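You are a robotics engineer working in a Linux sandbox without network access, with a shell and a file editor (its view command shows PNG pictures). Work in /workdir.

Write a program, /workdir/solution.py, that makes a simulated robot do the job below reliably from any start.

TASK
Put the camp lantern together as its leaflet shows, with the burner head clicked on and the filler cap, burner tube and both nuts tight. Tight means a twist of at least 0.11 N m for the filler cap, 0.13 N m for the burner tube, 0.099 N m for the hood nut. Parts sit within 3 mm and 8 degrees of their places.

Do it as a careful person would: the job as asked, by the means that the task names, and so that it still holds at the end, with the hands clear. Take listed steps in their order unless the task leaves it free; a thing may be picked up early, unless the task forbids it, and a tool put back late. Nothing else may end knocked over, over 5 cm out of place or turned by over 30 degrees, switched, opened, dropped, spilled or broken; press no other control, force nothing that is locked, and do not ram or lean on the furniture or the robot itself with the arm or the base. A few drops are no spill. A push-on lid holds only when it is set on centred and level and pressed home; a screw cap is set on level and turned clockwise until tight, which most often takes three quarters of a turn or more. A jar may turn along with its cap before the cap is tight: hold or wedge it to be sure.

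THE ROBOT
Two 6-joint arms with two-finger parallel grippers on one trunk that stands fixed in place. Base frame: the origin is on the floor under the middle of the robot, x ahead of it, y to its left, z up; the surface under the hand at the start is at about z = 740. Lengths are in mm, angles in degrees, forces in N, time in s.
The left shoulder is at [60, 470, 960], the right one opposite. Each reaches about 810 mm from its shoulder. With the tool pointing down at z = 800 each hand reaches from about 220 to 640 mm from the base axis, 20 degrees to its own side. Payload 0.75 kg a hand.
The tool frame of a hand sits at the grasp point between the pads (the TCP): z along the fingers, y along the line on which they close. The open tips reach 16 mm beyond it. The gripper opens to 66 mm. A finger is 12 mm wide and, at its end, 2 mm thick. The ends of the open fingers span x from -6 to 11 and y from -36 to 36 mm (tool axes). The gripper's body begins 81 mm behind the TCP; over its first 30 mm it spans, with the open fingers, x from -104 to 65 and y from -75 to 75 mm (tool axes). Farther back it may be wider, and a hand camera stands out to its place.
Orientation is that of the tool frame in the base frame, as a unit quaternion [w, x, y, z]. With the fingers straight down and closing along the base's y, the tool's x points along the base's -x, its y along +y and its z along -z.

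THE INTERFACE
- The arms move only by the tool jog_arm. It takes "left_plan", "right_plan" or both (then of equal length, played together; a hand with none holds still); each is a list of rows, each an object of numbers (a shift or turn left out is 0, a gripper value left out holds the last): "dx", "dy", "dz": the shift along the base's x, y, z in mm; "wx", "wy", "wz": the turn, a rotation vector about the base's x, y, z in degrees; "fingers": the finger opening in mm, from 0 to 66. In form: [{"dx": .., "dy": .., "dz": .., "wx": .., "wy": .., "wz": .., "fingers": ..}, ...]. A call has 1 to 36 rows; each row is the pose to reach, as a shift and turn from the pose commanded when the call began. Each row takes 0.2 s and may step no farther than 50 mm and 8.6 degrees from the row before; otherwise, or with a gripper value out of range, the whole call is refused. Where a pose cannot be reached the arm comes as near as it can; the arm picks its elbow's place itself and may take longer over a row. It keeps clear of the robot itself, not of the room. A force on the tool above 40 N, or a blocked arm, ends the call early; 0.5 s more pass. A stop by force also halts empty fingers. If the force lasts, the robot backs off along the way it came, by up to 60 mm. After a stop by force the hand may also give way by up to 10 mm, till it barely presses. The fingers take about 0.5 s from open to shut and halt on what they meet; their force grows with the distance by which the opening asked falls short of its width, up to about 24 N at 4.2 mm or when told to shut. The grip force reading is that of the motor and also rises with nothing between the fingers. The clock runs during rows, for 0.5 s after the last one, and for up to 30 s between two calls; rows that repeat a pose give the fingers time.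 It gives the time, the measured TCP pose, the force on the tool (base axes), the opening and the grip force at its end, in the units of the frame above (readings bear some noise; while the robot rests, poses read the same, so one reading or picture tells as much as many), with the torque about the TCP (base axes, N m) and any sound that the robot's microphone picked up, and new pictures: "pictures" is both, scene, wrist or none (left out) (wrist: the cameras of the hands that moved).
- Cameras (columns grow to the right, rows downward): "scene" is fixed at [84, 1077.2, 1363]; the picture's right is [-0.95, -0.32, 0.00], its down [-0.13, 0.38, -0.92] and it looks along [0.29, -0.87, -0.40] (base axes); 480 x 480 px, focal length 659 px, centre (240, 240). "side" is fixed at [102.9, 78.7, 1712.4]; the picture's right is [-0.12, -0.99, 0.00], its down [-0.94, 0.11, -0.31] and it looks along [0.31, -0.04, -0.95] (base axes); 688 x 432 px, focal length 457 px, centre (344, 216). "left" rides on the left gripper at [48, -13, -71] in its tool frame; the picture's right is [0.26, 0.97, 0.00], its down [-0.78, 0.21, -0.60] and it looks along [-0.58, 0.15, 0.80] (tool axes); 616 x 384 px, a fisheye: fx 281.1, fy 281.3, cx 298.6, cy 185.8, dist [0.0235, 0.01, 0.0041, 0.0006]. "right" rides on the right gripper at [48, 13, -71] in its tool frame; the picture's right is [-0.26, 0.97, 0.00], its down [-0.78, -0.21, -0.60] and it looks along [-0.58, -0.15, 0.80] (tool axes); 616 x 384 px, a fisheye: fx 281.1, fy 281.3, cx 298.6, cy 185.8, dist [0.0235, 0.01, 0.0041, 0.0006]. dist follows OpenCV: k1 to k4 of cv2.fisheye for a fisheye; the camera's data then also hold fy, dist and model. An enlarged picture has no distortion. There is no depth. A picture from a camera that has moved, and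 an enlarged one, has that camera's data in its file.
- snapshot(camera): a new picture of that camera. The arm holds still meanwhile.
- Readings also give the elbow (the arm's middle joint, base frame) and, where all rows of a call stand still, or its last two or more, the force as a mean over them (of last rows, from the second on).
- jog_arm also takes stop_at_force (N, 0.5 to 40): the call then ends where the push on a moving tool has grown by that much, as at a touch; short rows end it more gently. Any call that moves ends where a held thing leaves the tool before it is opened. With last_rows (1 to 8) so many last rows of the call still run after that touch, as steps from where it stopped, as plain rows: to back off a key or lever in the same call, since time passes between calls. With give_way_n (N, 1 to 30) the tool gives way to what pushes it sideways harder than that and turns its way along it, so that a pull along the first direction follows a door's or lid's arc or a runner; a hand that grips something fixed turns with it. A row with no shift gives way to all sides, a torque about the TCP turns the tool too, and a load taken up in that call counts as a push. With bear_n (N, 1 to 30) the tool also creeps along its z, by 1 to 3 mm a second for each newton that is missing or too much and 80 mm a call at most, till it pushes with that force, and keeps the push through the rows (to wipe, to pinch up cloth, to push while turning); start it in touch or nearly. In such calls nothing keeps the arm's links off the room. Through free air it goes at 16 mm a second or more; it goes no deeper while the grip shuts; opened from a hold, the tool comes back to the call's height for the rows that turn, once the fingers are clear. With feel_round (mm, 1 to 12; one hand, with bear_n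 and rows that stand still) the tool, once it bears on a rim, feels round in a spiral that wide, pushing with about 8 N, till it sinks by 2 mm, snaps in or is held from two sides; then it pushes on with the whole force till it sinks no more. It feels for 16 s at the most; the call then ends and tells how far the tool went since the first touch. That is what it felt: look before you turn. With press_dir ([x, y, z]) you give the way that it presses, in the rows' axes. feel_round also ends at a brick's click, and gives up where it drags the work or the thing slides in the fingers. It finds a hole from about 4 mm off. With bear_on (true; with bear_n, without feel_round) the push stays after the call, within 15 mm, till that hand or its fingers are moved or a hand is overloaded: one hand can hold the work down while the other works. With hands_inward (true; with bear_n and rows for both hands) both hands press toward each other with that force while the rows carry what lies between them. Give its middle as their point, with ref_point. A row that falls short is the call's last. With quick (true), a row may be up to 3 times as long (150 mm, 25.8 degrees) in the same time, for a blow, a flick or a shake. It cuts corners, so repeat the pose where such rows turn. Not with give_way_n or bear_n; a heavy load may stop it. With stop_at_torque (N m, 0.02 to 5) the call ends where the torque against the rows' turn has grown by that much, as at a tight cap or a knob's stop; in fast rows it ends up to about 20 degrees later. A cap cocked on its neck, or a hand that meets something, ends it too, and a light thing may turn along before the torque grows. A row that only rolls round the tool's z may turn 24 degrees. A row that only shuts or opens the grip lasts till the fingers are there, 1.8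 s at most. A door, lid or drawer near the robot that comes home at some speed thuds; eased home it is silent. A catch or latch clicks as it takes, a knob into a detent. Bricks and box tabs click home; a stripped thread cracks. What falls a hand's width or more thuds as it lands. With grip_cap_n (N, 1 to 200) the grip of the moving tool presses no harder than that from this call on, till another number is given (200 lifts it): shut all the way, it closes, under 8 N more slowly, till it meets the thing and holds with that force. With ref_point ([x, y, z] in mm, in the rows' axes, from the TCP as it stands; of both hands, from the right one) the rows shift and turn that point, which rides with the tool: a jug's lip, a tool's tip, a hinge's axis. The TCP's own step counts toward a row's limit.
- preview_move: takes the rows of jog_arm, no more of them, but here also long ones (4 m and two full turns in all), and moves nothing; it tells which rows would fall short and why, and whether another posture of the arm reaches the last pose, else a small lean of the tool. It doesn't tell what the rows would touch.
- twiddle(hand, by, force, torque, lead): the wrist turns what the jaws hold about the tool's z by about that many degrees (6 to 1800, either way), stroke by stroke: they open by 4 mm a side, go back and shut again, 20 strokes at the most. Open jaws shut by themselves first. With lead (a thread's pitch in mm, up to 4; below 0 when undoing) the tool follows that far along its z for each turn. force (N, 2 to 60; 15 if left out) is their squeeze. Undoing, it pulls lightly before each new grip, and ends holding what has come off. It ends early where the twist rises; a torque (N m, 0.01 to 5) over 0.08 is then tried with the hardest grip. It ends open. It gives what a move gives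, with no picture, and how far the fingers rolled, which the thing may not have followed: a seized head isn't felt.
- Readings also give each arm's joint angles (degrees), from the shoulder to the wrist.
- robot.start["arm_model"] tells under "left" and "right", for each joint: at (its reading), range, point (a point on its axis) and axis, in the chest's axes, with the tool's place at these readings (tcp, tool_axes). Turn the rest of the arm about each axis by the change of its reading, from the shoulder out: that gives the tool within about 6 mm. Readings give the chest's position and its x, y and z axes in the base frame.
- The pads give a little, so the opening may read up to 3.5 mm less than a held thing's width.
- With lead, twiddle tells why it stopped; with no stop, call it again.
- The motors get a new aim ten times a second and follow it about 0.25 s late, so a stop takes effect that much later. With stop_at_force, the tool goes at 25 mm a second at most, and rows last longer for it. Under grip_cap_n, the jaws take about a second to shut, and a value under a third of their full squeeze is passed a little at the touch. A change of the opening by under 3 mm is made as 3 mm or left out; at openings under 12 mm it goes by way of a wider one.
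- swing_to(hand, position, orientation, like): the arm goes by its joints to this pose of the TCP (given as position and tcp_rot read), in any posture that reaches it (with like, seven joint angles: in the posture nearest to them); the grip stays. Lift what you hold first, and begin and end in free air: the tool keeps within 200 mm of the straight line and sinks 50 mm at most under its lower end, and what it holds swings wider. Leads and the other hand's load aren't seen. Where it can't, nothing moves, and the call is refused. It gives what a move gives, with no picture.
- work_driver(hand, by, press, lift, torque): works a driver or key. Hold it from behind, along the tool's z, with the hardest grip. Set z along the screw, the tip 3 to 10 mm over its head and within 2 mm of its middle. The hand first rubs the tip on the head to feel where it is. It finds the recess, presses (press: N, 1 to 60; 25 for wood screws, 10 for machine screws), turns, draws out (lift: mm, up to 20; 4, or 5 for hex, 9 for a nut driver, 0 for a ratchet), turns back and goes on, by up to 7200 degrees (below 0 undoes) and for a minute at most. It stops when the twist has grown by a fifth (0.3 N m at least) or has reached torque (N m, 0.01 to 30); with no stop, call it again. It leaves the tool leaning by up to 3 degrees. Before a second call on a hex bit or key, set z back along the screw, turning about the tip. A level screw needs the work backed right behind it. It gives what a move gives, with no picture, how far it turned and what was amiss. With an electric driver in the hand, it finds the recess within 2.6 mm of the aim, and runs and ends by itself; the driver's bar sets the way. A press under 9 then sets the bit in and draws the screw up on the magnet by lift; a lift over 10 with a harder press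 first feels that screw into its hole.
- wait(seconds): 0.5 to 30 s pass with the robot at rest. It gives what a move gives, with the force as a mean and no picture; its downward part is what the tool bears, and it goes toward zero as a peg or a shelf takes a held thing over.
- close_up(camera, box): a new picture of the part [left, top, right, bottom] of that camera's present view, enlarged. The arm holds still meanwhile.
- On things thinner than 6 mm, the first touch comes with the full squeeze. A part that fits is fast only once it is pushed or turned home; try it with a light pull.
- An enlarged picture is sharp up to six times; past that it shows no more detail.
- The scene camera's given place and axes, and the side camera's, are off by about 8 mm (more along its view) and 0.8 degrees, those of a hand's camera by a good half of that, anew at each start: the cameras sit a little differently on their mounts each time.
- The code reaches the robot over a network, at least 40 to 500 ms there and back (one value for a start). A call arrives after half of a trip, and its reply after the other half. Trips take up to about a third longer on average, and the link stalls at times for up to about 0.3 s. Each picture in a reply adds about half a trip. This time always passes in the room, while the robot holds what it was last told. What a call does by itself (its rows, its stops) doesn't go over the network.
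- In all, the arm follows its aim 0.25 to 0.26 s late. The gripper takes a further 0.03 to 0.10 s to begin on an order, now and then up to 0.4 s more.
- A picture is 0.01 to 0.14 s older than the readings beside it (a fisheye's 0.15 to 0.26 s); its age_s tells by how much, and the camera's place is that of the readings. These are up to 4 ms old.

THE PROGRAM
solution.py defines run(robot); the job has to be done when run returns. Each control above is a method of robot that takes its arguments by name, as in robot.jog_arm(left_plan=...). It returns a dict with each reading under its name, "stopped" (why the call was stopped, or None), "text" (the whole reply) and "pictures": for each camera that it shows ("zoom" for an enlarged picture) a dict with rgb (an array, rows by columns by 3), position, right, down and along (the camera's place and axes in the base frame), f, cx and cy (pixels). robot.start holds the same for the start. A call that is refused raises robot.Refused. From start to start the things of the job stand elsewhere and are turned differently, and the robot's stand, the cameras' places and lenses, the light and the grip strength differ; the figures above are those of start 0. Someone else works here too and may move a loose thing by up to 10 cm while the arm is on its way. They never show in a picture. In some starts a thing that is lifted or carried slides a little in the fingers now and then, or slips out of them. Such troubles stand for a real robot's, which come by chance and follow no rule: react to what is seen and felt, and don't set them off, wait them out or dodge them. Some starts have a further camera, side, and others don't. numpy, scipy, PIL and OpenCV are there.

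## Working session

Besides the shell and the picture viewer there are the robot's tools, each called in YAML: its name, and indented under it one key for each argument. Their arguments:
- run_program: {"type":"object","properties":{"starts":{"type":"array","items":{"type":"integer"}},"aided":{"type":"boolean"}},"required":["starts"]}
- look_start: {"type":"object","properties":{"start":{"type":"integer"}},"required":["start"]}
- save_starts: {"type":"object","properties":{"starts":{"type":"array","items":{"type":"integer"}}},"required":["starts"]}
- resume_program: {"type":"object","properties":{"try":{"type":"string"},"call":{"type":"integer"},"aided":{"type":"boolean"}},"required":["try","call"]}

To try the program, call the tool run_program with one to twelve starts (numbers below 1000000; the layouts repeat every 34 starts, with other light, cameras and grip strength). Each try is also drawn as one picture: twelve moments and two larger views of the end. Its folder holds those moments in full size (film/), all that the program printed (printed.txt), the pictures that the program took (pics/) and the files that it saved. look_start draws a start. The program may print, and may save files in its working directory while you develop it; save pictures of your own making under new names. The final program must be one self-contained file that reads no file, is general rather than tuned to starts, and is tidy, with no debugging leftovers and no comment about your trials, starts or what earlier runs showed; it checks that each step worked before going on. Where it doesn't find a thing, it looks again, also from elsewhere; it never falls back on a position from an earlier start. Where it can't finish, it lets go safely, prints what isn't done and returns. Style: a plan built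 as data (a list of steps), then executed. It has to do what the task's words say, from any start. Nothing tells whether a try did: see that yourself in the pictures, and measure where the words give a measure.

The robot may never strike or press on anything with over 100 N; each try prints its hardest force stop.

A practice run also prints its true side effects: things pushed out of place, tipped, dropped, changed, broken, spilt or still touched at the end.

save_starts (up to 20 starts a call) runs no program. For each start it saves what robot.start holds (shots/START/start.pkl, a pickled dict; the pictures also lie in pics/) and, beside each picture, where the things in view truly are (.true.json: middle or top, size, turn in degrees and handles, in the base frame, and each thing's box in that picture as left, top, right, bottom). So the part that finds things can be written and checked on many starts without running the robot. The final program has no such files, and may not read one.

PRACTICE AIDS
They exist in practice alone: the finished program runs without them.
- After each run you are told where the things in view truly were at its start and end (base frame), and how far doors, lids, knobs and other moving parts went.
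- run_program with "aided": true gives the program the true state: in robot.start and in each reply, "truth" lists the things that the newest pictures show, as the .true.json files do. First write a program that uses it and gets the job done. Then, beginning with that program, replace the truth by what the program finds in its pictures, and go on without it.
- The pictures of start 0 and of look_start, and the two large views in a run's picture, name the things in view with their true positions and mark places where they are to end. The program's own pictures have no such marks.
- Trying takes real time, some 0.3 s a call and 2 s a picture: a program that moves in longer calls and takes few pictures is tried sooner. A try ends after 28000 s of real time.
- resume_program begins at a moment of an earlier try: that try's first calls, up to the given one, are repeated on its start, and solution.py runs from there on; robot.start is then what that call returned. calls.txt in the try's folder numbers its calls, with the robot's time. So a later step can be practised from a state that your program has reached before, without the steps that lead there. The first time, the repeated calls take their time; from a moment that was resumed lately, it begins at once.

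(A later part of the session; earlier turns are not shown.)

```bash
cd /workdir; cat src/a_head.py src/b_vision.py src/c_shapes.py
```

```text
"""Puts the camp lantern together as its leaflet shows.

Every part is found by fitting the edges of its shape to the hand cameras'
pictures.  The tank is first slid to where both hands reach it from above;
then each part is taken, measured in the fingers, lined up with its seat,
set down and checked.  Lengths are in mm; poses are 4 x 4 matrices.
"""
import copy
import itertools
from dataclasses import dataclass
from functools import lru_cache

import cv2
import numpy as np
from scipy.sparse import coo_matrix, csgraph
from scipy.spatial import ConvexHull, cKDTree
from scipy.spatial.transform import Rotation


# ---------------------------------------------------------------- geometry

def pose(shift=(0, 0, 0), turn=(0, 0, 0)):
    """The pose with this shift and this rotation vector (degrees)."""
    T = np.eye(4)
    T[:3, :3] = Rotation.from_rotvec(np.array(turn, float), degrees=True).as_matrix()
    T[:3, 3] = shift
    return T


def inv(T):
    U = np.eye(4)
    U[:3, :3] = T[:3, :3].T
    U[:3, 3] = -T[:3, :3].T @ T[:3, 3]
    return U


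def apply(T, points):
    return np.asarray(points, float) @ T[:3, :3].T + T[:3, 3]


def turn_of(T):
    """The rotation vector of a pose, in degrees."""
    return Rotation.from_matrix(T[:3, :3]).as_rotvec(degrees=True)


def tilt_of(T):
    return np.degrees(np.arccos(np.clip(T[2, 2], -1, 1)))


def lies(T):
    """Whether a thing at this pose is on its side."""
    return 45 < tilt_of(T) < 135


def yaw_of(T):
    """Of a thing that lies, the way that its axis points."""
    return np.degrees(np.arctan2(T[1, 2], T[0, 2]) if lies(T) else np.arctan2(-T[0, 1], T[1, 1]))


def upright(point, yaw=0.0):
    return pose(point, (0, 0, yaw))


def flat(T, height=740.0):
    """The upright pose at this height that is nearest to a pose."""
    return upright((*T[:2, 3], height), yaw_of(T))


def wrap(angle, period=360.0):
    return (angle + period / 2) % period - period / 2


def norm(v):
    return np.linalg.norm(v, axis=-1)


def unit(v):
    v = np.asarray(v, float)
    return v / np.maximum(norm(v), 1e-12)[..., None]


# ------------------------------------------------------------------ shapes

class Lathe:
    """A turned solid.  Its outline of (r, z) runs with the solid on the left;
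    a third value of 0 marks a corner that shows no line of its own."""

    def __init__(self, outline, at=(0, 0), sides=True):
        self.rz = np.array([p[:2] for p in outline], float)
        self.sharp = np.array([len(p) < 3 and p[0] > 0 for p in outline])
        self.at = np.array([*at, 0.0])
        self.sides = sides
        run = unit(np.diff(self.rz, axis=0))
        self.normal = np.c_[run[:, 1], -run[:, 0]]

    def edges(self, eye, step):
        """Points, tangents and outward normals of the lines seen from eye."""
        eye = eye - self.at
        far, toward = np.hypot(eye[0], eye[1]) + 1e-9, np.arctan2(eye[1], eye[0])
        (r, z), (nr, nz) = self.rz.T, self.normal.T
        closed = np.allclose(self.rz[0], self.rz[-1])
        found = []
        for j in range(len(r) - closed):
            if r[j] <= 0:
                continue
            beside = [k % len(nr) for k in (j - 1, j) if closed or 0 <= k < len(nr)]
            a = np.linspace(0, 2 * np.pi, max(12, int(2 * np.pi * r[j] / step)), False)
            facing = sum(nr[k] * (far * np.cos(a) - r[j]) + nz[k] * (eye[2] - z[j]) > 0
                         for k in beside)
            a = toward + a[facing >= 1 if self.sharp[j] else facing == len(beside) - 1]
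            c, s, one = np.cos(a), np.sin(a), np.ones(len(a))
            n = unit(self.normal[beside].sum(0))
            if self.sharp[j] or len(beside) == 2:
                found.append(np.c_[r[j] * c, r[j] * s, z[j] * one, -s, c, 0 * one,
                                   n[0] * c, n[0] * s, n[1] * one])
        for k in np.flatnonzero((nr > 0.05) & self.sides):
            cos = (r[k] - nz[k] * (eye[2] - z[k]) / nr[k]) / far
            count = int(round(norm(self.rz[k + 1] - self.rz[k]) / step))
            if abs(cos) >= 1 or count == 0:
                continue
            t = (np.arange(count)[:, None] + 0.5) / count
            rr, zz = (self.rz[k] + t * (self.rz[k + 1] - self.rz[k])).T
            for a in (toward + np.arccos(cos), toward - np.arccos(cos)):
                c, s = np.cos(a), np.sin(a)
                rest = [-nz[k] * c, -nz[k] * s, nr[k], nr[k] * c, nr[k] * s, nz[k]]
                found.append(np.c_[rr * c, rr * s, zz, np.tile(rest, (count, 1))])
        found = np.vstack(found + [np.zeros((0, 9))])
        found[:, :3] += self.at
        return found

    def skin(self):
        """Points all over the surface."""
        rings = [a + t * (b - a) for a, b in zip(self.rz, self.rz[1:])
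                 for t in np.linspace(0, 1, int(norm(b - a) / 6) + 1, False)]
        return self.at + [(r * np.cos(a), r * np.sin(a), z) for r, z in [*rings, self.rz[-1]]
                          for a in np.linspace(0, 2 * np.pi, int(r) + 3, False)]

    def hides(self, points, eye):
        """Whether the solid lies between each point and the eye."""
        p, d = points - self.at, eye - points
        (r, z), (nr, nz) = self.rz.T, self.normal.T
        level = nr * r[:-1] + nz * z[:-1]
        u, v = level - nz * p[:, 2:], -nz * d[:, 2:]
        a = nr ** 2 * (d[:, :2] ** 2).sum(1)[:, None] - v * v
        b = nr ** 2 * (p[:, :2] * d[:, :2]).sum(1)[:, None] - u * v
        c = nr ** 2 * (p[:, :2] ** 2).sum(1)[:, None] - u * u
        square = b * b - a * c
        a = np.where(abs(a) < 1e-9, 1e-9, a)
        hit = np.zeros(len(p), bool)
        for sign in (-1, 1):
            t = (-b + sign * np.sqrt(np.maximum(square, 0))) / a
            radius = np.hypot(p[:, :1] + t * d[:, :1], p[:, 1:2] + t * d[:, 1:2])
            dr, dz = radius - r[:-1], p[:, 2:] + t * d[:, 2:] - z[:-1]
            along = (nr * dz - nz * dr) / norm(np.diff(self.rz, axis=0))
            hit |= ((t > 0) & (t < 1) & (along >= 0) & (along <= 1)
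                    & (abs(nr * dr + nz * dz) < 0.01)).any(1)
        return hit


class Lines:
    """Straight lines on a surface that faces the given way."""

    def __init__(self, ends, normal=(0, 0, 1)):
        self.ends = np.array(ends, float).reshape(-1, 2, 3)
        self.normals = np.broadcast_to(np.array(normal, float), (len(self.ends), 3))

    def edges(self, eye, step):
        found = [np.zeros((0, 9))]
        for (a, b), n in zip(self.ends, self.normals):
            count = int(round(norm(b - a) / step))
            t = (np.arange(count)[:, None] + 0.5) / max(count, 1)
            found.append(np.c_[a + t * (b - a), np.tile([*unit(b - a), *n], (count, 1))])
        return np.vstack(found)

    def skin(self):
        return self.edges(None, 5.0)[:, :3]

    def hides(self, points, eye):
        return np.zeros(len(points), bool)


class Hull(Lines):
    """The convex solid round some corners; a plain one shows no lines."""

    def __init__(self, corners, plain=False):
        hull = ConvexHull(corners)
        self.planes, self.corners = hull.equations, hull.points[hull.vertices]
        ends, normals = [], []
        for i, others in enumerate([] if plain else hull.neighbors):
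            for k, j in enumerate(others):
                if i < j and self.planes[i, :3] @ self.planes[j, :3] < 0.9:
                    ends.append(hull.points[np.delete(hull.simplices[i], k)])
                    normals.append(unit(self.planes[i, :3] + self.planes[j, :3]))
        super().__init__(ends, np.reshape(normals, (-1, 3)))

    def hides(self, points, eye):
        height = points @ self.planes[:, :3].T + self.planes[:, 3]
        rate = (eye - points) @ self.planes[:, :3].T + 1e-12
        t = -height / rate
        return (np.where(rate < 0, t, 0).max(1).clip(0)
                < np.where(rate > 0, t, 1).min(1).clip(None, 1))


class Placed:
    """Some solids at a pose, as one solid; a clear one hides nothing."""

    def __init__(self, solids, at=np.eye(4), lines=True, clear=False):
        self.solids, self.at, self.lines, self.clear = solids, at, lines, clear

    def outlines(self, eye, step):
        """The edges of each simple solid in it."""
        eye, found = apply(inv(self.at), eye), []
        for solid in self.solids if self.lines else []:
            found += (solid.outlines(eye, step) if isinstance(solid, Placed)
                      else [solid.edges(eye, step)])
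        return [np.c_[apply(self.at, e[:, :3]), e[:, 3:6] @ self.at[:3, :3].T,
                      e[:, 6:] @ self.at[:3, :3].T] for e in found]

    def skin(self):
        return apply(self.at, np.vstack([solid.skin() for solid in self.solids]))

    def hides(self, points, eye):
        back = inv(self.at)
        points, eye = apply(back, points), apply(back, eye)
        hidden = np.zeros(len(points), bool)
        for solid in [] if self.clear else self.solids:
            hidden[~hidden] = solid.hides(points[~hidden], eye)
        return hidden


def box(x, y, z):
    return [(a, b, c) for a in x for b in y for c in z]


# ---------------------------------------------------------------- pictures

def camera_pose(data):
    T = np.eye(4)
    T[:3, :3] = Rotation.from_matrix(
        np.c_[data["right"], data["down"], data["along"]]).as_matrix()
    T[:3, 3] = data["position"]
    return T


class Picture:
    """A picture, its lens, its camera's pose and the solids that ride with it."""

    PAD = 40

    def __init__(self, data, at, screens=()):
        self.maps = {}
        self.rgb = np.asarray(data["rgb"])
        self.image = np.sqrt(self.rgb.astype(np.float32) + 8) * 16
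        self.f = np.array([data["f"], data.get("fy", data["f"])], float)
        self.centre = np.array([data["cx"], data["cy"]], float) - 0.5
        self.dist = data.get("dist")
        self.at, self.eye, self.screens = at, at[:3, 3], list(screens)
        self.size = np.array(self.rgb.shape[1::-1])

    def by_blueness(self):
        """The same picture with glass standing out from wood."""
        other = copy.copy(self)
        r, g, b = np.moveaxis(cv2.GaussianBlur(self.rgb.astype(np.float32), (0, 0), 0.8), -1, 0)
        other.maps = {}
        other.image = np.dstack([500 * (b - r) / (b + r + 30), 4 * np.sqrt(g + 8)])
        return other

    def project(self, points):
        p = apply(inv(self.at), points)
        if self.dist is None:
            return self.centre + self.f * p[..., :2] / np.maximum(p[..., 2:], 1.0)
        off = np.maximum(norm(p[..., :2]), 1e-9)
        a = np.arctan2(off, p[..., 2])
        bent = a * np.polyval([*self.dist[::-1], 1.0], a * a)
        return self.centre + self.f * p[..., :2] * (bent / off)[..., None]

    def holds(self, pixels, margin=3):
        return ((pixels > margin) & (pixels < self.size - 1 - margin)).all(-1)

    def shows(self, points):
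        """The share of these points that are in the picture and not behind the fingers."""
        seen = self.holds(self.project(points))
        for screen in self.screens:
            seen &= ~screen.hides(points, self.eye)
        return seen.mean()

    def scale(self, point):
        """Pixels per mm at a point."""
        return norm(self.project(point + self.at[:3, 0]) - self.project(point))

    def colours(self, pixels, image=None):
        grid = np.asarray(pixels, np.float32).reshape(len(pixels), -1, 2)
        return cv2.remap(self.image if image is None else image, grid, None, cv2.INTER_LINEAR,
                         borderMode=cv2.BORDER_REPLICATE).reshape(*np.shape(pixels)[:-1], -1)

    def visible_edges(self, thing, others=(), spacing=5.0):
        """The points and tangents of a placed thing's lines that this picture shows,
        and weights that give its small features their due."""
        lines = thing.outlines(self.eye, spacing / self.scale(thing.at[:3, 3]))
        e = np.vstack([np.c_[line, np.full(len(line), k)] for k, line in enumerate(lines)])
        e = e[self.holds(self.project(e[:, :3]))]
        for solid in [thing, *others, *self.screens]:
            clear = e[:, :3] + 0.12 * e[:, 6:9] + 0.6 * unit(self.eye - e[:, :3])
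            e = e[~solid.hides(clear, self.eye)]
        owner = e[:, 9].astype(int)
        weights = np.bincount(owner).clip(25)[owner] ** -0.5
        return e[:, :3], e[:, 3:6], weights / max(weights.sum(), 1e-9)

    def across(self, points, tangents):
        """The pixels of points on lines, and the unit normals of these lines there."""
        pixels = self.project(points)
        run = unit(self.project(points + 0.05 * tangents) - pixels)
        return pixels, np.c_[-run[:, 1], run[:, 0]]

    def steps(self, pixels, normals, reach, stride=1.0):
        """How strongly the colour changes across a line, at offsets along each normal."""
        offsets = np.arange(-reach - 1, reach + 2) * stride
        grid = (pixels[:, None, None] + offsets[:, None, None] * normals[:, None, None]
                + np.array([-2, -1, 0, 1, 2.0])[:, None] * (normals[:, None, None, ::-1] * (1, -1)))
        line = self.colours(grid).mean(2)
        return norm(line[:, 2:] - line[:, :-2])

    def edge_maps(self, k):
        """For twelve directions, where the picture, k times smaller, has such an edge."""
        if k not in self.maps:
            small = cv2.resize(self.image, None, fx=1 / k, fy=1 / k, interpolation=cv2.INTER_AREA)
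            small = cv2.GaussianBlur(small, (0, 0), 0.7)
            gx, gy = (cv2.Sobel(small, cv2.CV_32F, a, 1 - a) / 4 for a in (1, 0))
            self.maps[k] = []
            for a in np.arange(12, dtype=np.float32) * np.pi / 12:
                c, s = np.cos(a), np.sin(a)
                g = np.maximum(norm(c * gx + s * gy) - 1.5 * norm(c * gy - s * gx), 0)
                self.maps[k].append(np.pad(cv2.GaussianBlur(g / (g + 14), (0, 0), 0.9), self.PAD))
        return self.maps[k]


# ---------------------------------------------------------- fitting shapes

def shifted(picture, thing, doubt, search, others=()):
    """The pose within search mm of a placed thing's at which its lines match best,
    and how well they do."""
    points, tangents, weights = picture.visible_edges(thing, others, 7.0)
    if len(points) < 8:
        return 0.0, thing.at
    middle = points.mean(0)
    reach = search * picture.scale(middle)
    k = max(1, round(reach / 24))
    r, maps = int(reach / k) + 1, picture.edge_maps(k)
    pixels, normals = picture.across(points, tangents)
    ways = np.round(np.arctan2(normals[:, 1], normals[:, 0]) / np.pi * 12).astype(int) % 12
    cells = np.round((pixels + 0.5) / k - 0.5).astype(int) + Picture.PAD
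    score = sum(weight * maps[way][y - r:y + r + 1, x - r:x + r + 1]
                for weight, way, (x, y) in zip(weights, ways, cells))
    shift = (np.array(np.unravel_index(score.argmax(), score.shape))[::-1] - r) * k
    J = (picture.project(middle + 0.01 * np.eye(3)) - picture.project(middle)).T / 0.01
    gain = doubt[:3, :3] @ J.T
    return score.max(), pose(gain @ np.linalg.solve(J @ gain + 1e-3 * np.eye(2), shift)) @ thing.at


def nearest_edges(picture, pixels, normals, reach):
    """For each point of a line: the offset of the likeliest edge, and its weight."""
    r = int(np.ceil(reach)) + 1
    g = picture.steps(pixels, normals, r)
    peak = (g[:, 1:-1] >= g[:, :-2]) & (g[:, 1:-1] > g[:, 2:])
    firm = g[:, 1:-1] ** 2 / (g[:, 1:-1] ** 2 + 10.0 ** 2)
    score = peak * firm * np.exp(-0.5 * (np.arange(1 - r, r) / (0.7 * reach)) ** 2)
    best, rows = score.argmax(1), np.arange(len(g))
    a, b, c = (g[rows, best + i] for i in range(3))
    offset = best + 1 - r + (0.5 * (a - c) / np.minimum(a - 2 * b + c, -1e-6)).clip(-0.5, 0.5)
    return offset, firm[rows, best] * peak[rows, best]


def spread(*deviations):
    """The covariance of independent errors: shifts along x, y, z and turns round them."""
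    return np.diag(np.square(deviations, dtype=float))


def change(before, after, pivot=(0, 0, 0)):
    """The shift of a thing's pivot and its turn between two poses."""
    return np.r_[apply(after, pivot) - apply(before, pivot), turn_of(after @ inv(before))]


def changed(at, by, pivot=(0, 0, 0)):
    centre = apply(at, pivot)
    return pose(centre + by[:3], by[3:]) @ pose(-centre) @ at


def settled(at, model, pivot):
    """The pose nearest to at that has the tilt and the height of the model."""
    shift = change(model, at, pivot)[:2]
    return changed(model, (*shift, 0, 0, 0, yaw_of(at) - yaw_of(model)), pivot)


class Fit:
    """A fitted pose, its covariance, and the share of the lines in view that lie on edges."""

    def __init__(self, at, doubt, share=0.0, count=0):
        self.at, self.doubt, self.share, self.count = at, doubt, share, count


def refine(view, solids, at, guess, doubt, others, pivot):
    """Moves the solids from a pose till their lines lie on the picture's edges."""
    stiff = np.linalg.inv(doubt)
    for stage, reach in enumerate((9, 7, 6, 5, 4, 3, 3, 2.5, 2.5, 2.5)):
        if stage in (0, 3, 7):
            x, t, due = view.visible_edges(Placed(solids, at), others)
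            x, t = apply(inv(at), x), t @ at[:3, :3]
        if len(x) < 12:
            return Fit(at, doubt)
        points = apply(at, x)
        pixels, normals = view.across(points, t @ at[:3, :3].T)
        offset, firm = nearest_edges(view, pixels, normals, reach)
        pull = np.stack([((view.project(points + 0.01 * a) - pixels) * normals).sum(1)
                         for a in np.eye(3)], 1) / 0.01
        J = np.c_[pull, np.radians(np.cross(points - apply(at, pivot), pull))]
        weight = firm * due * min(len(x), 40) / ((0.35 * reach) ** 2 + (0.15 * norm(pull)) ** 2)
        off, move = change(guess, at, pivot), np.zeros(6)
        for _ in range(4):
            w = weight / (1 + ((offset - J @ move) / (0.35 * reach)) ** 2)
            left = np.linalg.inv(J.T * w @ J + stiff)
            move = left @ (J.T * w @ offset - stiff @ off)
        at = changed(at, move, pivot)
    return Fit(at, left, due @ (firm * (abs(offset - J @ move) < 1.7)), len(x))


def fit(view, solids, guess, doubt, search, others=(), pivot=(0, 0, 0), yaws=()):
    """The pose of the solids that matches a picture best.  doubt is the covariance of the
    guess at the pivot; the search goes so many mm to all sides, and through these yaws."""
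    def likeliest(poses, reach, count):
        starts = [shifted(view, Placed(solids, at), doubt, reach, others) for at in poses]
        return [at for _, at in sorted(starts, key=lambda start: -start[0])[:count]]

    def best(starts):
        return max((refine(view, solids, at, guess, doubt, others, pivot) for at in starts),
                   key=lambda f: f.share)

    def turned(at, angles):
        return [changed(at, (0, 0, 0, 0, 0, angle), pivot) for angle in angles]

    def staggered(poses, by):
        return [pose(d * by * ray) @ at for d in depths for at in poses]

    ray = unit(apply(guess, pivot) - view.eye)
    vague = (ray @ np.linalg.inv(doubt[:3, :3]) @ ray) ** -0.5
    depths = np.arange(-2.4, 2.5, 1.2 if vague > 2 else 2.4) if vague > 0.8 else [0]
    starts = likeliest(turned(guess, yaws), search, 2) if len(yaws) > 1 else [guess]
    found = best(likeliest(staggered(starts, vague), search, 3))
    for _ in range(3):
        starts, before = [found.at], found.share
        if len(yaws):
            starts += likeliest(turned(found.at, {-6, -4, -2, 2, 4, 6, *yaws}), 1.5, 2)
        if len(yaws) and np.ptp(yaws) > 180:
            starts += likeliest(turned(found.at, range(174, 187, 2)), 1.5, 2)
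        if vague > 2 and found.share < 0.75:
            starts += likeliest(staggered([found.at], vague / 2), 8, 2)
        found = best(starts)
        if found.share < before + 0.03:
            break
    return found


# -------------------------------------------------------------- the things

TABLE = 740.0
ROD = 37.0      # from the lantern's axis to a rod
PORT = 41.1     # from the tank's axis to the pump bush and to the filler neck
BLOCK = (65, 85, 27)    # a top corner of the block that carries the small parts


def hole(radius, z, at):
    return Lathe([(radius + 0.5, z + 0.01, 0), (radius, z + 0.01), (radius, z - 0.01, 0)], at)


def bore(radius):
    """The start of the outline of a part that is hollow from below."""
    return [(0, 9), (radius, 9, 0), (radius, 0)]


def rim(corners):
    return Lines([(corners[i], corners[i - 1]) for i in range(len(corners))])


SHAPES = {
    "tank": [
        Lathe([(0, 0), (58.8, 0), (58.8, 2, 0), (56.5, 4.9), (56.5, 41.5, 0), (55.6, 45.2, 0),
               (54.4, 48.6, 0), (52.4, 51, 0), (50.6, 52), (23.45, 52), (23.45, 54.9),
               (21.5, 57), (0, 57)]),
        Lathe([(8.35, 52), (8.35, 56.9), (5.45, 56.9), (5.45, 40)], (0, PORT)),
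        Lathe([(8, 52), (8, 60.9), (7, 62), (0, 62)], (0, -PORT)),
        Hull(box((-5.95, 5.95), (-7.95, 7.95), (57, 84.9)) + box((-4.6, 4.6), (-6.5, 6.5), (87.3,))),
        Lathe([(3.95, 87.3), (3.95, 96.3), (2.95, 98), (0, 98)]),
        Placed([Lathe([(0, 65.5), (10.9, 65.5), (10.9, 71), (0, 71)]),
                Lathe([(2.4, 56.4, 0), (2.4, 65.5)])], pose((0, 0, 35.9), (0, -90, 0)))],
    "block": [Hull(np.multiply(box((-1, 1), (-1, 1), (0, 1)), BLOCK))],
    "plunger": [Lathe([(0, 0), (4.2, 0), (5, 0.8), (5, 5.6), (2.47, 5.6), (2.47, 36.4), (8.2, 36.4),
                       (8.8, 37.1), (8.8, 48.9), (7.85, 50), (0, 50)])],
    "cap": [Lathe([*bore(8.45), (11.85, 0), (11.85, 9.45), (11.85, 12.9), (10.9, 14), (0, 14)])],
    "collar": [Lathe([(23.95, 0), (27, 0), (27, 27.3), (26.65, 27.8), (23.95, 27.8),
                      (23.95, 0)])],
    "frame": [
        Lathe([(0, 0), (43, 0), (43, 3), (32.35, 3), (32.35, 9), (29.6, 9), (29.6, 3), (13, 3),
               (13, 8), (0, 8)]),
        rim([(6.35, 8.35, 8), (-6.35, 8.35, 8), (-6.35, -8.35, 8), (6.35, -8.35, 8)]),
        *(Lathe([(2.3, 3), (2.3, 73.15), (2.3, 84.1), (1.4, 85.1), (0, 85.1)], (0, y))
          for y in (ROD, -ROD))],
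    "tube": [Lathe([*bore(4.3), (8.85, 0), (8.85, 12.5), (6.45, 12.5), (6.45, 22), (4, 22), (4, 27),
                    (3, 28), (0, 28)])],
    "head": [Lathe([*bore(4.4), (12.9, 0), (12.9, 2.8), (12, 3.9, 0), (8, 3.9), (8, 12, 0),
                    (6.45, 14.2), (0, 14.2)])],
    "mantle": [Lathe([*bore(8.5), (11.5, 0), (11.5, 11.6), (11.5, 11.9, 0), (12, 17.6, 0),
                      (10.5, 22.6, 0), (6.2, 26, 0), (2.9, 27, 0), (0, 27)])],
    "globe": [Placed([Lathe([(26.3, 0), (29.1, 0), (29.1, 68), (26.3, 68), (26.3, 0)])],
                     clear=True)],
    "hood": [Lathe([(0, 0), (48, 0), (48, 3), (21, 3), (21, 12.4, 0), (20.2, 13.3, 0),
                    (10, 15.3, 0), (0, 16)]),
             *(hole(3.25, 3, (0, y)) for y in (ROD, -ROD))],
    "nut": [Lathe([(2.75, 0), (5.5, 0), (5.5, 10.3), (7.95, 10.3), (7.95, 20.5), (7.5, 21),
                   (2.75, 21), (2.75, 0)])],
}

# Where the small parts stand on the block.
ON_BLOCK = {"plunger": (-38, 58, 5), "cap": (-38, 0, 27), "tube": (-38, -58, 27),
            "nut 1": (38, 58, 27), "nut 2": (38, 0, 27), "head": (38, -58, 27)}


def kind_of(name):
    return name.split()[0]


def shape_of(name):
    return SHAPES[kind_of(name)]


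@dataclass
class Thread:
    """How a part is screwed down."""
    travel: float           # from where it is set on to its seat
    turn: float             # degrees that this takes
    stroke: float           # degrees that the fingers have room for, to either side
    tight: float            # N m


@dataclass
class Part:
    """How a part is held and where it goes."""
    width: float            # between the fingers
    tips: float             # height of the finger tips over its foot
    seat: tuple             # of its foot on the tank
    gates: tuple            # heights of its foot where it meets a narrow place
    depth: float = 3.0      # by which it sinks past such a place when it is in
    lean: float = 55        # of the hand that sets it on, at the most
    squeeze: float = 200    # of the grip, in N
    share: float = 0.4      # of its lines that show at the least, in the hand or on the tank
    framed: bool = False    # whether the frame, not the tank, sets its place
    keyed: bool = False     # whether it goes on only in line with the rods
    blinds: bool = False    # whether it hides the tank from the camera while it is held
    across: tuple = None    # turns of the hand against the part that may be used
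    waist: float = 7        # height at which it is taken when it has fallen over
    tumbles: tuple = (90,)  # tilts at which it may come to rest after a fall
    stands: bool = True     # whether it can be stood on its foot
    thread: Thread = None
    clicks: bool = False


NUT = dict(lean=0, framed=True, waist=16, tumbles=(90, 180), thread=Thread(4.3, 2150, 55, 0.099))
PARTS = {
    "tank": Part(16, 62, (0, 0, 0), (), across=(-20, -10, 0, 10, 20), tumbles=()),
    "cap": Part(23.7, 6.5, (0, -PORT, 53), (62,), lean=0, tumbles=(90, 180),
                thread=Thread(4, 1070, 45, 0.11)),
    "plunger": Part(17.6, 39, (0, PORT, 21), (57,), waist=44, tumbles=(84,), stands=False),
    "collar": Part(54, 15, (0, 0, 52), (57,), waist=14),
    "frame": Part(26, 3.8, (0, 0, 80), (98, 86), keyed=True, across=(70, 80, 90, 100, 110),
                  tumbles=()),
    "tube": Part(17.7, 6.5, (0, 0, 88), (98,), lean=0, thread=Thread(5, 1470, 22, 0.13)),
    "head": Part(16, 5, (0, 0, 110), (116,), depth=1.3, lean=20, tumbles=(), clicks=True),
    "mantle": Part(23, 7, (0, 0, 114), (124.2,), squeeze=14),
    "globe": Part(58.2, 50, (0, 0, 83), (165, 89), squeeze=16, share=0.22, framed=True, waist=34),
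    "hood": Part(42, 5, (0, 0, 151), (165,), framed=True, keyed=True, blinds=True,
                 across=tuple(range(30, 151, 10)), tumbles=()),
    "nut 1": Part(15.9, 15.5, (0, ROD, 154), (165,), **NUT),
    "nut 2": Part(15.9, 15.5, (0, -ROD, 154), (165,), **NUT),
}


@lru_cache(None)
def skin_of(name):
    points = Placed(shape_of(name)).skin()
    return points[np.unique(np.round(points / 3), axis=0, return_index=True)[1]]


@lru_cache(None)
def length_of(name):
    return Placed(shape_of(name)).skin()[:, 2].max()


def middle_of(name):
    return np.array([0, 0, length_of(name) / 2])


def resting(name, point, yaw=0.0, tilt=0.0):
    """The pose of a thing that rests at a tilt, with its middle over a point."""
    tipped = pose(turn=(0, tilt, 0))
    lowest = apply(tipped, Placed(shape_of(name)).skin())[:, 2].min()
    return upright(point, yaw) @ pose((-apply(tipped, middle_of(name))[0], 0, -lowest)) @ tipped
```

```bash
cd /workdir; cat src/d_arm.py src/e_hand.py src/f_search.py
```

```text
# ---------------------------------------------------------------- the arms

class Trouble(Exception):
    """A step that did not work."""


class Lost(Trouble):
    """A thing is not where it was."""


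def spin(axis, degrees):
    """Rotation matrices about y or z, for any number of angles."""
    c, s = np.cos(np.radians(degrees)), np.sin(np.radians(degrees))
    o, i = 0 * c, 0 * c + 1
    rows = [c, o, s, o, i, o, -s, o, c] if axis == "y" else [c, -s, o, s, c, o, o, o, i]
    return np.stack(rows, -1).reshape(*np.shape(c), 3, 3)


def pointing(tcp, heading, lean=0.0, roll=0.0):
    """A tool pose: the fingers lean from straight down toward the heading; without
    roll they close across the heading and the camera is on the near side."""
    T = np.eye(4)
    T[:3, :3] = spin("z", heading) @ spin("y", 180.0 - lean) @ spin("z", roll)
    T[:3, 3] = tcp
    return T


class Links:
    """The kinematics of an arm.  Its angles are the waist's, the upper arm's from
    upright, the elbow's bend, the forearm's roll, the wrist's bend and the hand's roll."""

    def __init__(self, start, side):
        model = start["arm_model"][side]
        shoulder, elbow, wrist = np.array(model["point"])[[1, 3, 5]]
        self.shoulder = start["chest position"] + shoulder @ np.array(start["chest axes"])
        self.upper, self.fore = norm(elbow - shoulder), norm(wrist - elbow)
        self.hand = norm(model["tcp"] - wrist)

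    def chain(self, q):
        """The tool's pose, and each joint's axis and a point on it."""
        waist = spin("z", q[0])
        upper = waist @ spin("y", q[1])
        fore = upper @ spin("y", q[2]) @ spin("z", q[3])
        elbow = self.shoulder + self.upper * upper[:, 2]
        wrist = elbow + self.fore * fore[:, 2]
        T = np.eye(4)
        T[:3, :3] = fore @ spin("y", q[4]) @ spin("z", q[5])
        T[:3, 3] = wrist + self.hand * T[:3, 2]
        axes = np.array([waist[:, 2], waist[:, 1], waist[:, 1], fore[:, 2], fore[:, 1], T[:3, 2]])
        return T, axes, np.array([self.shoulder, self.shoulder, elbow, wrist, wrist, wrist])

    def pose(self, q):
        return self.chain(q)[0]

    def rates(self, q, point):
        """How a point that rides with the tool shifts and turns for a degree of each joint."""
        _, axes, points = self.chain(q)
        return np.c_[np.radians(np.cross(axes, point - points)), axes].T

    def angles(self, T):
        """The angles for a pose; the elbow is straight where it is out of reach."""
        w = T[:3, 3] - self.hand * T[:3, 2] - self.shoulder
        cos = (w @ w - self.upper ** 2 - self.fore ** 2) / (2 * self.upper * self.fore)
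        bend = np.arccos(np.clip(cos, -1, 1))
        lift = (np.arctan2(norm(w[:2]), w[2])
                - np.arctan2(self.fore * np.sin(bend), self.upper + self.fore * np.cos(bend)))
        q = np.degrees([np.arctan2(w[1], w[0]), lift, bend])
        R = (spin("z", q[0]) @ spin("y", q[1] + q[2])).T @ T[:3, :3]
        return np.r_[q, np.degrees([np.arctan2(R[1, 2], R[0, 2]), np.arccos(R[2, 2].clip(-1, 1)),
                                    np.arctan2(R[2, 1], -R[2, 0])])]

    @staticmethod
    def room(q):
        """By how many degrees the angles keep clear of the limits and of straight joints."""
        return min(80.3 - q[1], q[2] - 12, 160 - q[2], 100 - abs(q[3]), q[4] - 10, 122 - q[4],
                   170 - abs(q[5]))


class Arm:
    """An arm with soft joints.  Each joint trails its aim by up to its PLAY, so a move
    aims past its goal by that much, and the readings are used to correct what is left."""

    PLAY = np.array([0.10, 1.22, 0.28, 0.14, 0.14, 0.08])
    STIFFNESS = 1.2     # N for each mm by which the shoulder aims into what it presses on

    def __init__(self, robot, side):
        self.robot, self.side = robot, side
        self.links = Links(robot.start, side)
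        self.offsets, self.snapped = np.zeros(6), False
        self.read(robot.start)
        self.aim, self.sag, self.tracked = self.q.copy(), np.array([0, -0.3, -0.5, 0, 0, 0]), True

    def read(self, reply):
        w, *xyz = reply[self.side + "_tcp_rot"]
        turn = Rotation.from_quat([*xyz, w]).as_rotvec(degrees=True)
        self.q = self.links.angles(pose(reply[self.side + "_position"], turn))
        self.gap = reply[self.side + "_finger_gap"]
        self.force = np.array(reply[self.side + "_contact_force"])
        self.torque = np.array(reply[self.side + "_torque"])
        self.reply = reply
        self.snapped |= any(sound in reply["text"] for sound in ("snap", "click"))

    @property
    def tool(self):
        """Where the tool is thought to be."""
        return self.links.pose(self.q + self.offsets)

    def angles(self, T):
        """The readings at which the tool has this pose."""
        return self.links.angles(T) - self.offsets

    def raised(self, tool, height):
        """The angles that hold the tool this high, nearer to the shoulder if need be."""
        tool = pose((0, 0, max(height - tool[2, 3], 0))) @ tool
        inward = unit((self.links.shoulder - tool[:3, 3]) * (1, 1, 0))
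        return next((q for q in (self.angles(pose(d * inward) @ tool) for d in range(0, 150, 3))
                     if q[2] > 15 and q[4] < 122), self.angles(tool))

    def send(self, aims, gap=None, **options):
        """Takes the motors' aims through these angles, and then the fingers to a gap."""
        steps = [self.aim]
        for aim in aims:
            step = inv(self.links.pose(steps[-1])) @ self.links.pose(aim)
            count = int(max(norm(step[:3, 3]) / 42, norm(turn_of(step)) / 7.8)) + 1
            steps += list(np.linspace(steps[-1], aim, count + 1)[1:])
        for first in range(1, len(steps), 35):
            base, rows = self.links.pose(self.aim + self.sag), []
            for aim in steps[first:first + 35]:
                T = self.links.pose(aim + self.sag)
                change = np.r_[T[:3, 3] - base[:3, 3], turn_of(T @ inv(base))]
                rows.append(dict(zip(("dx", "dy", "dz", "wx", "wy", "wz"), change.tolist())))
            if gap is not None and first + 35 >= len(steps):
                rows.append({**rows[-1], "fingers": float(gap)})
            self.read(self.robot.jog_arm(**{self.side + "_plan": rows}, **options))
            self.aim = aim
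            if self.reply["stopped"] or "out of reach" in self.reply["text"]:
                self.aim, self.tracked = self.q.copy(), False
                raise Trouble(self.reply["stopped"] or "out of reach")

    def follow(self, path, loaded=False):
        """Leads the joints along a path of readings, with their play taken up."""
        before, lag, aims = self.q, self.aim - self.q, []
        for last, q in zip([self.q, *path], path):
            lag = np.where(abs(q - last) > 0.01, np.sign(q - last) * self.PLAY, lag)
            aims += [q + lag] if aims else [last + lag, q + lag]
        self.send(aims + aims[-1:])
        if not loaded:
            self.find_aim(before, lag, range(6))

    def find_aim(self, before, lag, joints):
        """Joints that have just moved freely show where their aims truly lie."""
        moved = ((self.q - before) * np.sign(lag) > 0.15) | (abs(self.q - before) > 2)
        lag = np.where(moved, lag, (self.aim - self.q).clip(-self.PLAY, self.PLAY))
        off = np.where(np.isin(range(6), joints), self.q + lag - self.aim, 0)
        self.aim, self.sag = self.aim + off, (self.sag - self.tracked * off).clip(-3, 3)
        self.tracked |= moved[1:5].all()

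    def line(self, target, pace=25.0, loaded=False):
        """Moves the tool straight to a pose, by pace mm a row at the most."""
        here = self.tool
        shift, turn = target[:3, 3] - here[:3, 3], turn_of(inv(here) @ target)
        count = int(max(norm(shift) / pace, norm(turn) / 7)) + 1
        path = [self.angles(pose(t * shift) @ here @ pose(turn=t * turn))
                for t in np.arange(1, count + 1) / count]
        if min(self.links.room(q) for q in path) < -4:
            raise Trouble("out of reach")
        self.follow(path, loaded)

    def slack(self):
        """The aim at which the arm stays where it is and presses on nothing."""
        return self.q + (self.aim - self.q).clip(-0.8 * self.PLAY, 0.8 * self.PLAY)

    def roll(self, angle, force=None):
        """Turns the tool about its own axis, pressing it down with about this force."""
        aim = self.aim.copy()
        if force is not None:
            rate = abs(self.links.rates(self.q, self.tool[:3, 3])[2, 1])
            aim[1] = self.q[1] + self.PLAY[1] + force / self.STIFFNESS / rate
        self.send([aim, aim + np.eye(6)[5] * angle])

    def twist(self):
        """The torque with which the tool is turned clockwise."""
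        return -self.torque @ self.tool[:3, 2]

    def error(self, target, point=(0, 0, 0)):
        """The shift of a point of the tool, and the turn, that are missing to a pose."""
        return apply(target, point) - apply(self.tool, point), turn_of(target @ inv(self.tool))

    def steer(self, point, goal, slack=0.3):
        """One step that lowers a point of the tool to a goal by waist, shoulder and wrist.
        If something stops it above the goal, the shoulder presses it there lightly."""
        before, here, lag = self.q, apply(self.tool, point), self.aim - self.q
        J = self.links.rates(self.q + self.offsets, here)[:3]
        wrist = max((3, 4), key=lambda k: abs(np.linalg.det(J[:2, [0, k]])))
        sink = np.linalg.solve(J[:, [0, 1, wrist]], goal - here)[1]
        likely = np.clip(sink, 0, 2 / abs(J[2, 1])) * (lag[1] < self.PLAY[1] + 0.22)
        step = np.zeros(6)
        step[[0, wrist]] = np.linalg.solve(J[:2, [0, wrist]], (goal - here - likely * J[:, 1])[:2])
        step *= abs(step) * norm(J.T) > slack
        lag = np.where(step != 0, np.sign(step) * self.PLAY, lag)
        step[1], lag[1] = sink, self.PLAY[1]
        self.send([self.q + lag + step] * 2)
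        self.find_aim(before, lag, [0, wrist])

    def alight(self, target, point, across=0.7):
        """Brings a point of the tool from above to where it lies at a pose."""
        shift, turn = self.error(target, point)
        if not -7 < shift[2] < 2.5 or norm(turn) > 1.6 or norm(shift[:2]) > 5:
            if shift[2] > -7:
                self.line(pose((0, 0, 9)) @ target, 5)
            self.line(pose((0, 0, 3)) @ target, 4)
        for _ in range(6):
            shift, _ = self.error(target, point)
            if norm(shift[:2]) < across and shift[2] > -1.3:
                break
            self.steer(point, apply(target, point) + (0, 0, 0.5))


# --------------------------------------------------------------- the hands

TIPS = (0, 0, 14)


def both_fingers(points, gap):
    return [(np.array(points, float) + (0, gap / 2, 0)) * (1, side, 1) for side in (1, -1)]


def finger_lines(gap):
    front, back, notch = (8.1, -0.12, 16.2), (-1.9, -0.12, 16.2), (1.85, 1.67, -1.5)
    ends = [(front, back), (back, (-15.8, 3.76, -22.2)), (front, (13.6, 2.75, -12.2)),
            ((8.1, 1.7, 16.2), (13.6, 14.4, -12.2)), (notch, (4.9, 3.25, -17.2)),
            (notch, (-5.65, 3.76, -22.2))]
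    return [Lines(e) for e in both_fingers(ends, gap)]


def finger_bodies(gap):
    corners = (box((8.6, -2.4), (-0.5, 2.3), (16.7,)) + box((21, -26), (6, 24), (-40,))
               + box((29, -29), (6, 26), (-52,)) + box((29, -29), (6, 26), (-62,)))
    return [Hull(c, plain=True) for c in both_fingers(corners, gap)]


class Hand(Arm):
    """An arm with its fingers and its camera.  The offsets of its joints are learnt
    from things that are known to stand upright at a known height."""

    def __init__(self, robot, side):
        super().__init__(robot, side)
        self.lens = robot.start["pictures"][side]
        self.camera = inv(self.links.pose(self.q)) @ camera_pose(self.lens)
        self.sign = 1 if side == "left" else -1
        self.mount, self.measured = np.eye(4), False
        self.holds, self.held, self.resting = None, None, False
        back = np.linalg.inv(self.links.rates(self.q, self.tool[:3, 3]))
        self.vague = back @ spread(4, 4, 4, 2, 2, 2) @ back.T + 0.1 * np.eye(6)
        self.doubt, self.learnt_at = self.vague, self.q

    def load(self):
        return [Placed(shape_of(self.holds), self.tool @ self.held)] if self.holds else []

    def picture(self, data):
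        at = self.links.pose(self.q) @ self.camera
        at[:3, :3] = camera_pose(data)[:3, :3]
        picture = Picture(data, self.tool @ self.mount @ inv(self.links.pose(self.q)) @ at,
                          [Placed(finger_bodies(self.gap), self.tool)])
        picture.tool = self.tool
        return picture

    def snapshot(self):
        self.read(self.robot.wait(seconds=0.5))
        return self.picture(self.robot.snapshot(camera=self.side)["pictures"][self.side])

    def zoom(self, points):
        """An enlarged picture round these points."""
        self.read(self.robot.wait(seconds=0.5))
        view = Picture(self.lens, self.tool @ self.mount @ self.camera)
        pixels = view.project(points).clip(0, view.size)
        least = max(90, view.size[0] * view.scale(np.mean(points, 0)) / 8)
        size = min(max(np.ptp(pixels, axis=0).max(), least), view.size[1] - 2)
        corner = ((pixels.min(0) + pixels.max(0) - size) / 2).clip(0, view.size - size - 1)
        frame = [int(v) for v in (*corner, *(corner.astype(int) + size))]
        return self.picture(self.robot.close_up(camera=self.side, box=frame)["pictures"]["zoom"])

    def grip(self, gap, **options):
        self.send([self.slack()] * 2, gap, **options)

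    def find_fingers(self):
        """Measures where the fingers truly lie in the camera's view, half shut and open."""
        found = []
        for gap in (30, 66):
            self.grip(gap)
            lines = finger_lines(self.gap)
            ends = np.vstack([line.ends for line in lines]).reshape(-1, 3)
            view = self.zoom(apply(self.tool, np.vstack([ends + 8, ends - 8])))
            view.screens, tool = [], view.tool
            best = fit(view, lines, tool, spread(4, 4, 4, 0.1, 0.1, 0.1), 12)
            found.append(change(np.eye(4), inv(best.at) @ tool))
            if best.share < 0.5:
                return
        if norm(found[0] - found[1]) < 3:
            self.mount, self.measured = changed(self.mount, np.mean(found, 0)), True

    def measure(self, view, solids, guess, search, others, pivot, yaws):
        """Fits a thing whose height and tilt are known; a round one is given no yaws."""
        travel = min(norm((self.q - self.learnt_at)[:5]) / 150, 0.4)
        self.doubt, self.learnt_at = self.doubt + self.vague * (travel ** 2 + 0.001), self.q
        J = self.links.rates(self.q + self.offsets, apply(guess, pivot))
        slop, swing = 1.5 if lies(guess) else 0.1, max(np.ptp(yaws), 6) if len(yaws) else 0.1
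        doubt = J @ self.doubt @ J.T + spread(60, 60, 0.1 + slop / 2, slop, slop, swing)
        found = fit(view, solids, guess, doubt, search, others, pivot, yaws)
        found.gain = -self.doubt @ J.T @ np.linalg.inv(doubt)
        found.step, found.gained = change(guess, found.at, pivot), doubt - found.doubt
        found.pivot, found.guess = pivot, guess
        return found

    def learn(self, found):
        """Takes a measurement into the joints' offsets; gives the thing's pose."""
        before = self.tool
        self.offsets = self.offsets + found.gain @ found.step
        self.doubt = self.doubt - found.gain @ found.gained @ found.gain.T
        return settled(self.tool @ inv(before) @ found.at, found.guess, found.pivot)


# ------------------------------------------------------ searching the table

# Tints against the table's (log brightness, red to green, blue to green), and their range.
GREEN = (-0.7, -0.67, 0.02), (0.4, 0.15, 0.15)
GREY = (-0.15, -0.15, 0.3), (0.4, 0.09, 0.1)
BLACK = (-0.7, -0.2, 0.42), (0.5, 0.1, 0.14)
BRASS = (-0.3, 0.1, -0.85), (0.9, 0.2, 0.35)
WHITE = (0.35, -0.17, 0.33), (0.3, 0.09, 0.1)
SHADE = (-0.9, -0.03, 0.06), (0.3, 0.1, 0.15)
HAZE = (0.08, -0.14, 0.22), (0.25, 0.08, 0.08)

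# The height and radius of each thing's patch as seen from above, and its tint.
LOOKS = {"tank": (45, 54, GREEN), "hood": (3, 47, GREEN), "frame": (4, 42, GREY),
         "collar": (24, 25, SHADE), "mantle": (15, 12, WHITE), "globe": (34, 30, HAZE),
         "cap": (11, 12, BRASS), "tube": (12, 9, BRASS), "head": (7, 12, BLACK),
         "plunger": (44, 9, BLACK), "nut": (16, 8, GREY)}


class Chart:
    """A wide picture laid out on a level plane, without the things that are known."""

    CELL = 2.5
    XY = np.stack(np.meshgrid(np.arange(130, 800, CELL), np.arange(-440, 440, CELL)), -1)

    def __init__(self, view, height, known):
        points = np.dstack([self.XY, np.full(self.XY.shape[:2], height)])
        pixels = view.project(points)
        covered = np.zeros(view.rgb.shape[:2], np.uint8)
        for skin in known:
            cv2.fillConvexPoly(covered, cv2.convexHull(view.project(skin).astype(np.int32)), 1)
        self.seen = (view.holds(pixels) & (norm((pixels - view.centre) / view.f) < 1.08)
                     & (view.colours(pixels, covered)[..., 0] == 0))
        for screen in view.screens:
            self.seen[self.seen] = ~screen.hides(points[self.seen], view.eye)
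        logs = view.colours(pixels, np.log(view.rgb.astype(np.float32) + 6))
        r, g, b = np.moveaxis(logs, -1, 0)
        self.tints = np.dstack([(r + g + b) / 3, r - g, b - g])
        self.wood = self.seen & (r - b > 0.3) & (r - g > 0.05) & (g > 3.8)
        self.tints -= np.median(self.tints[self.wood], 0) if self.wood.any() else 0

    def mean(self, values, inner, outer, side=0):
        """The mean of what is seen in a ring round each place, or in its half to one side."""
        n = int(outer / self.CELL) + 1
        way = (np.arange(-n, n + 1) + 1j * np.arange(-n, n + 1)[:, None]) * self.CELL
        ring = ((abs(way) >= inner) & (abs(way) < outer) & ((way * side).real >= 0))
        return cv2.filter2D((values * self.seen).astype(np.float32), -1,
                            (ring / ring.sum()).astype(np.float32), borderType=cv2.BORDER_CONSTANT)

    def patches(self, radius, colour):
        """How much each place looks like a round patch of this colour with wood all round,
        or at least stands out from what is round it."""
        ring = radius + 6, 1.3 * radius + 14
        like = np.exp(-0.5 * (((self.tints - colour[0]) / colour[1]) ** 2).sum(-1))
        bare = np.min([(self.mean(self.wood * (1 - like), *ring, side) + 0.04)
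                       / (self.mean(1, *ring, side) + 0.1) for side in (1, -1, 1j, -1j)], 0)
        inside, outside = self.mean(1, 0, radius), self.mean(1, *ring) + 1e-3
        contrast, clutter = 0, 0
        for tint in np.moveaxis(self.tints / (0.35, 0.07, 0.12), -1, 0):
            ground = self.mean(tint, *ring) / outside
            clutter += self.mean(tint ** 2, *ring) / outside - ground ** 2
            contrast += (self.mean(tint ** 2, 0, radius) - 2 * ground * self.mean(tint, 0, radius)
                         + ground ** 2 * inside)
        return (self.mean(like, 0, radius) * bare
                + 0.5 * outside * contrast / (contrast + 2 * clutter + 4))


def candidates(view, members, known, count=4):
    """The likeliest places and yaws in a wide picture for a group of things,
    given as their names and their places in the group."""
    patches = []
    for name, at in members.items():
        height, radius, colour = LOOKS[kind_of(name)]
        patches.append((Chart(view, TABLE + at[2] + height, known).patches(radius, colour), at))
    yaws = np.arange(0, 360, 5 if len(members) > 1 else 360)
    scores = [np.mean([np.roll(score, np.rint(-spin("z", yaw) @ at / Chart.CELL)[:2].astype(int), (1, 0))
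                       for score, at in patches], 0) for yaw in yaws]
    score, best = np.max(scores, 0), np.argmax(scores, 0)
    for _ in range(count):
        k = np.unravel_index(score.argmax(), score.shape)
        if score[k] > 0.2:
            yield np.array([*Chart.XY[k], TABLE]), yaws[best[k]]
        score[norm(Chart.XY - Chart.XY[k]) < radius + 12] = 0
```

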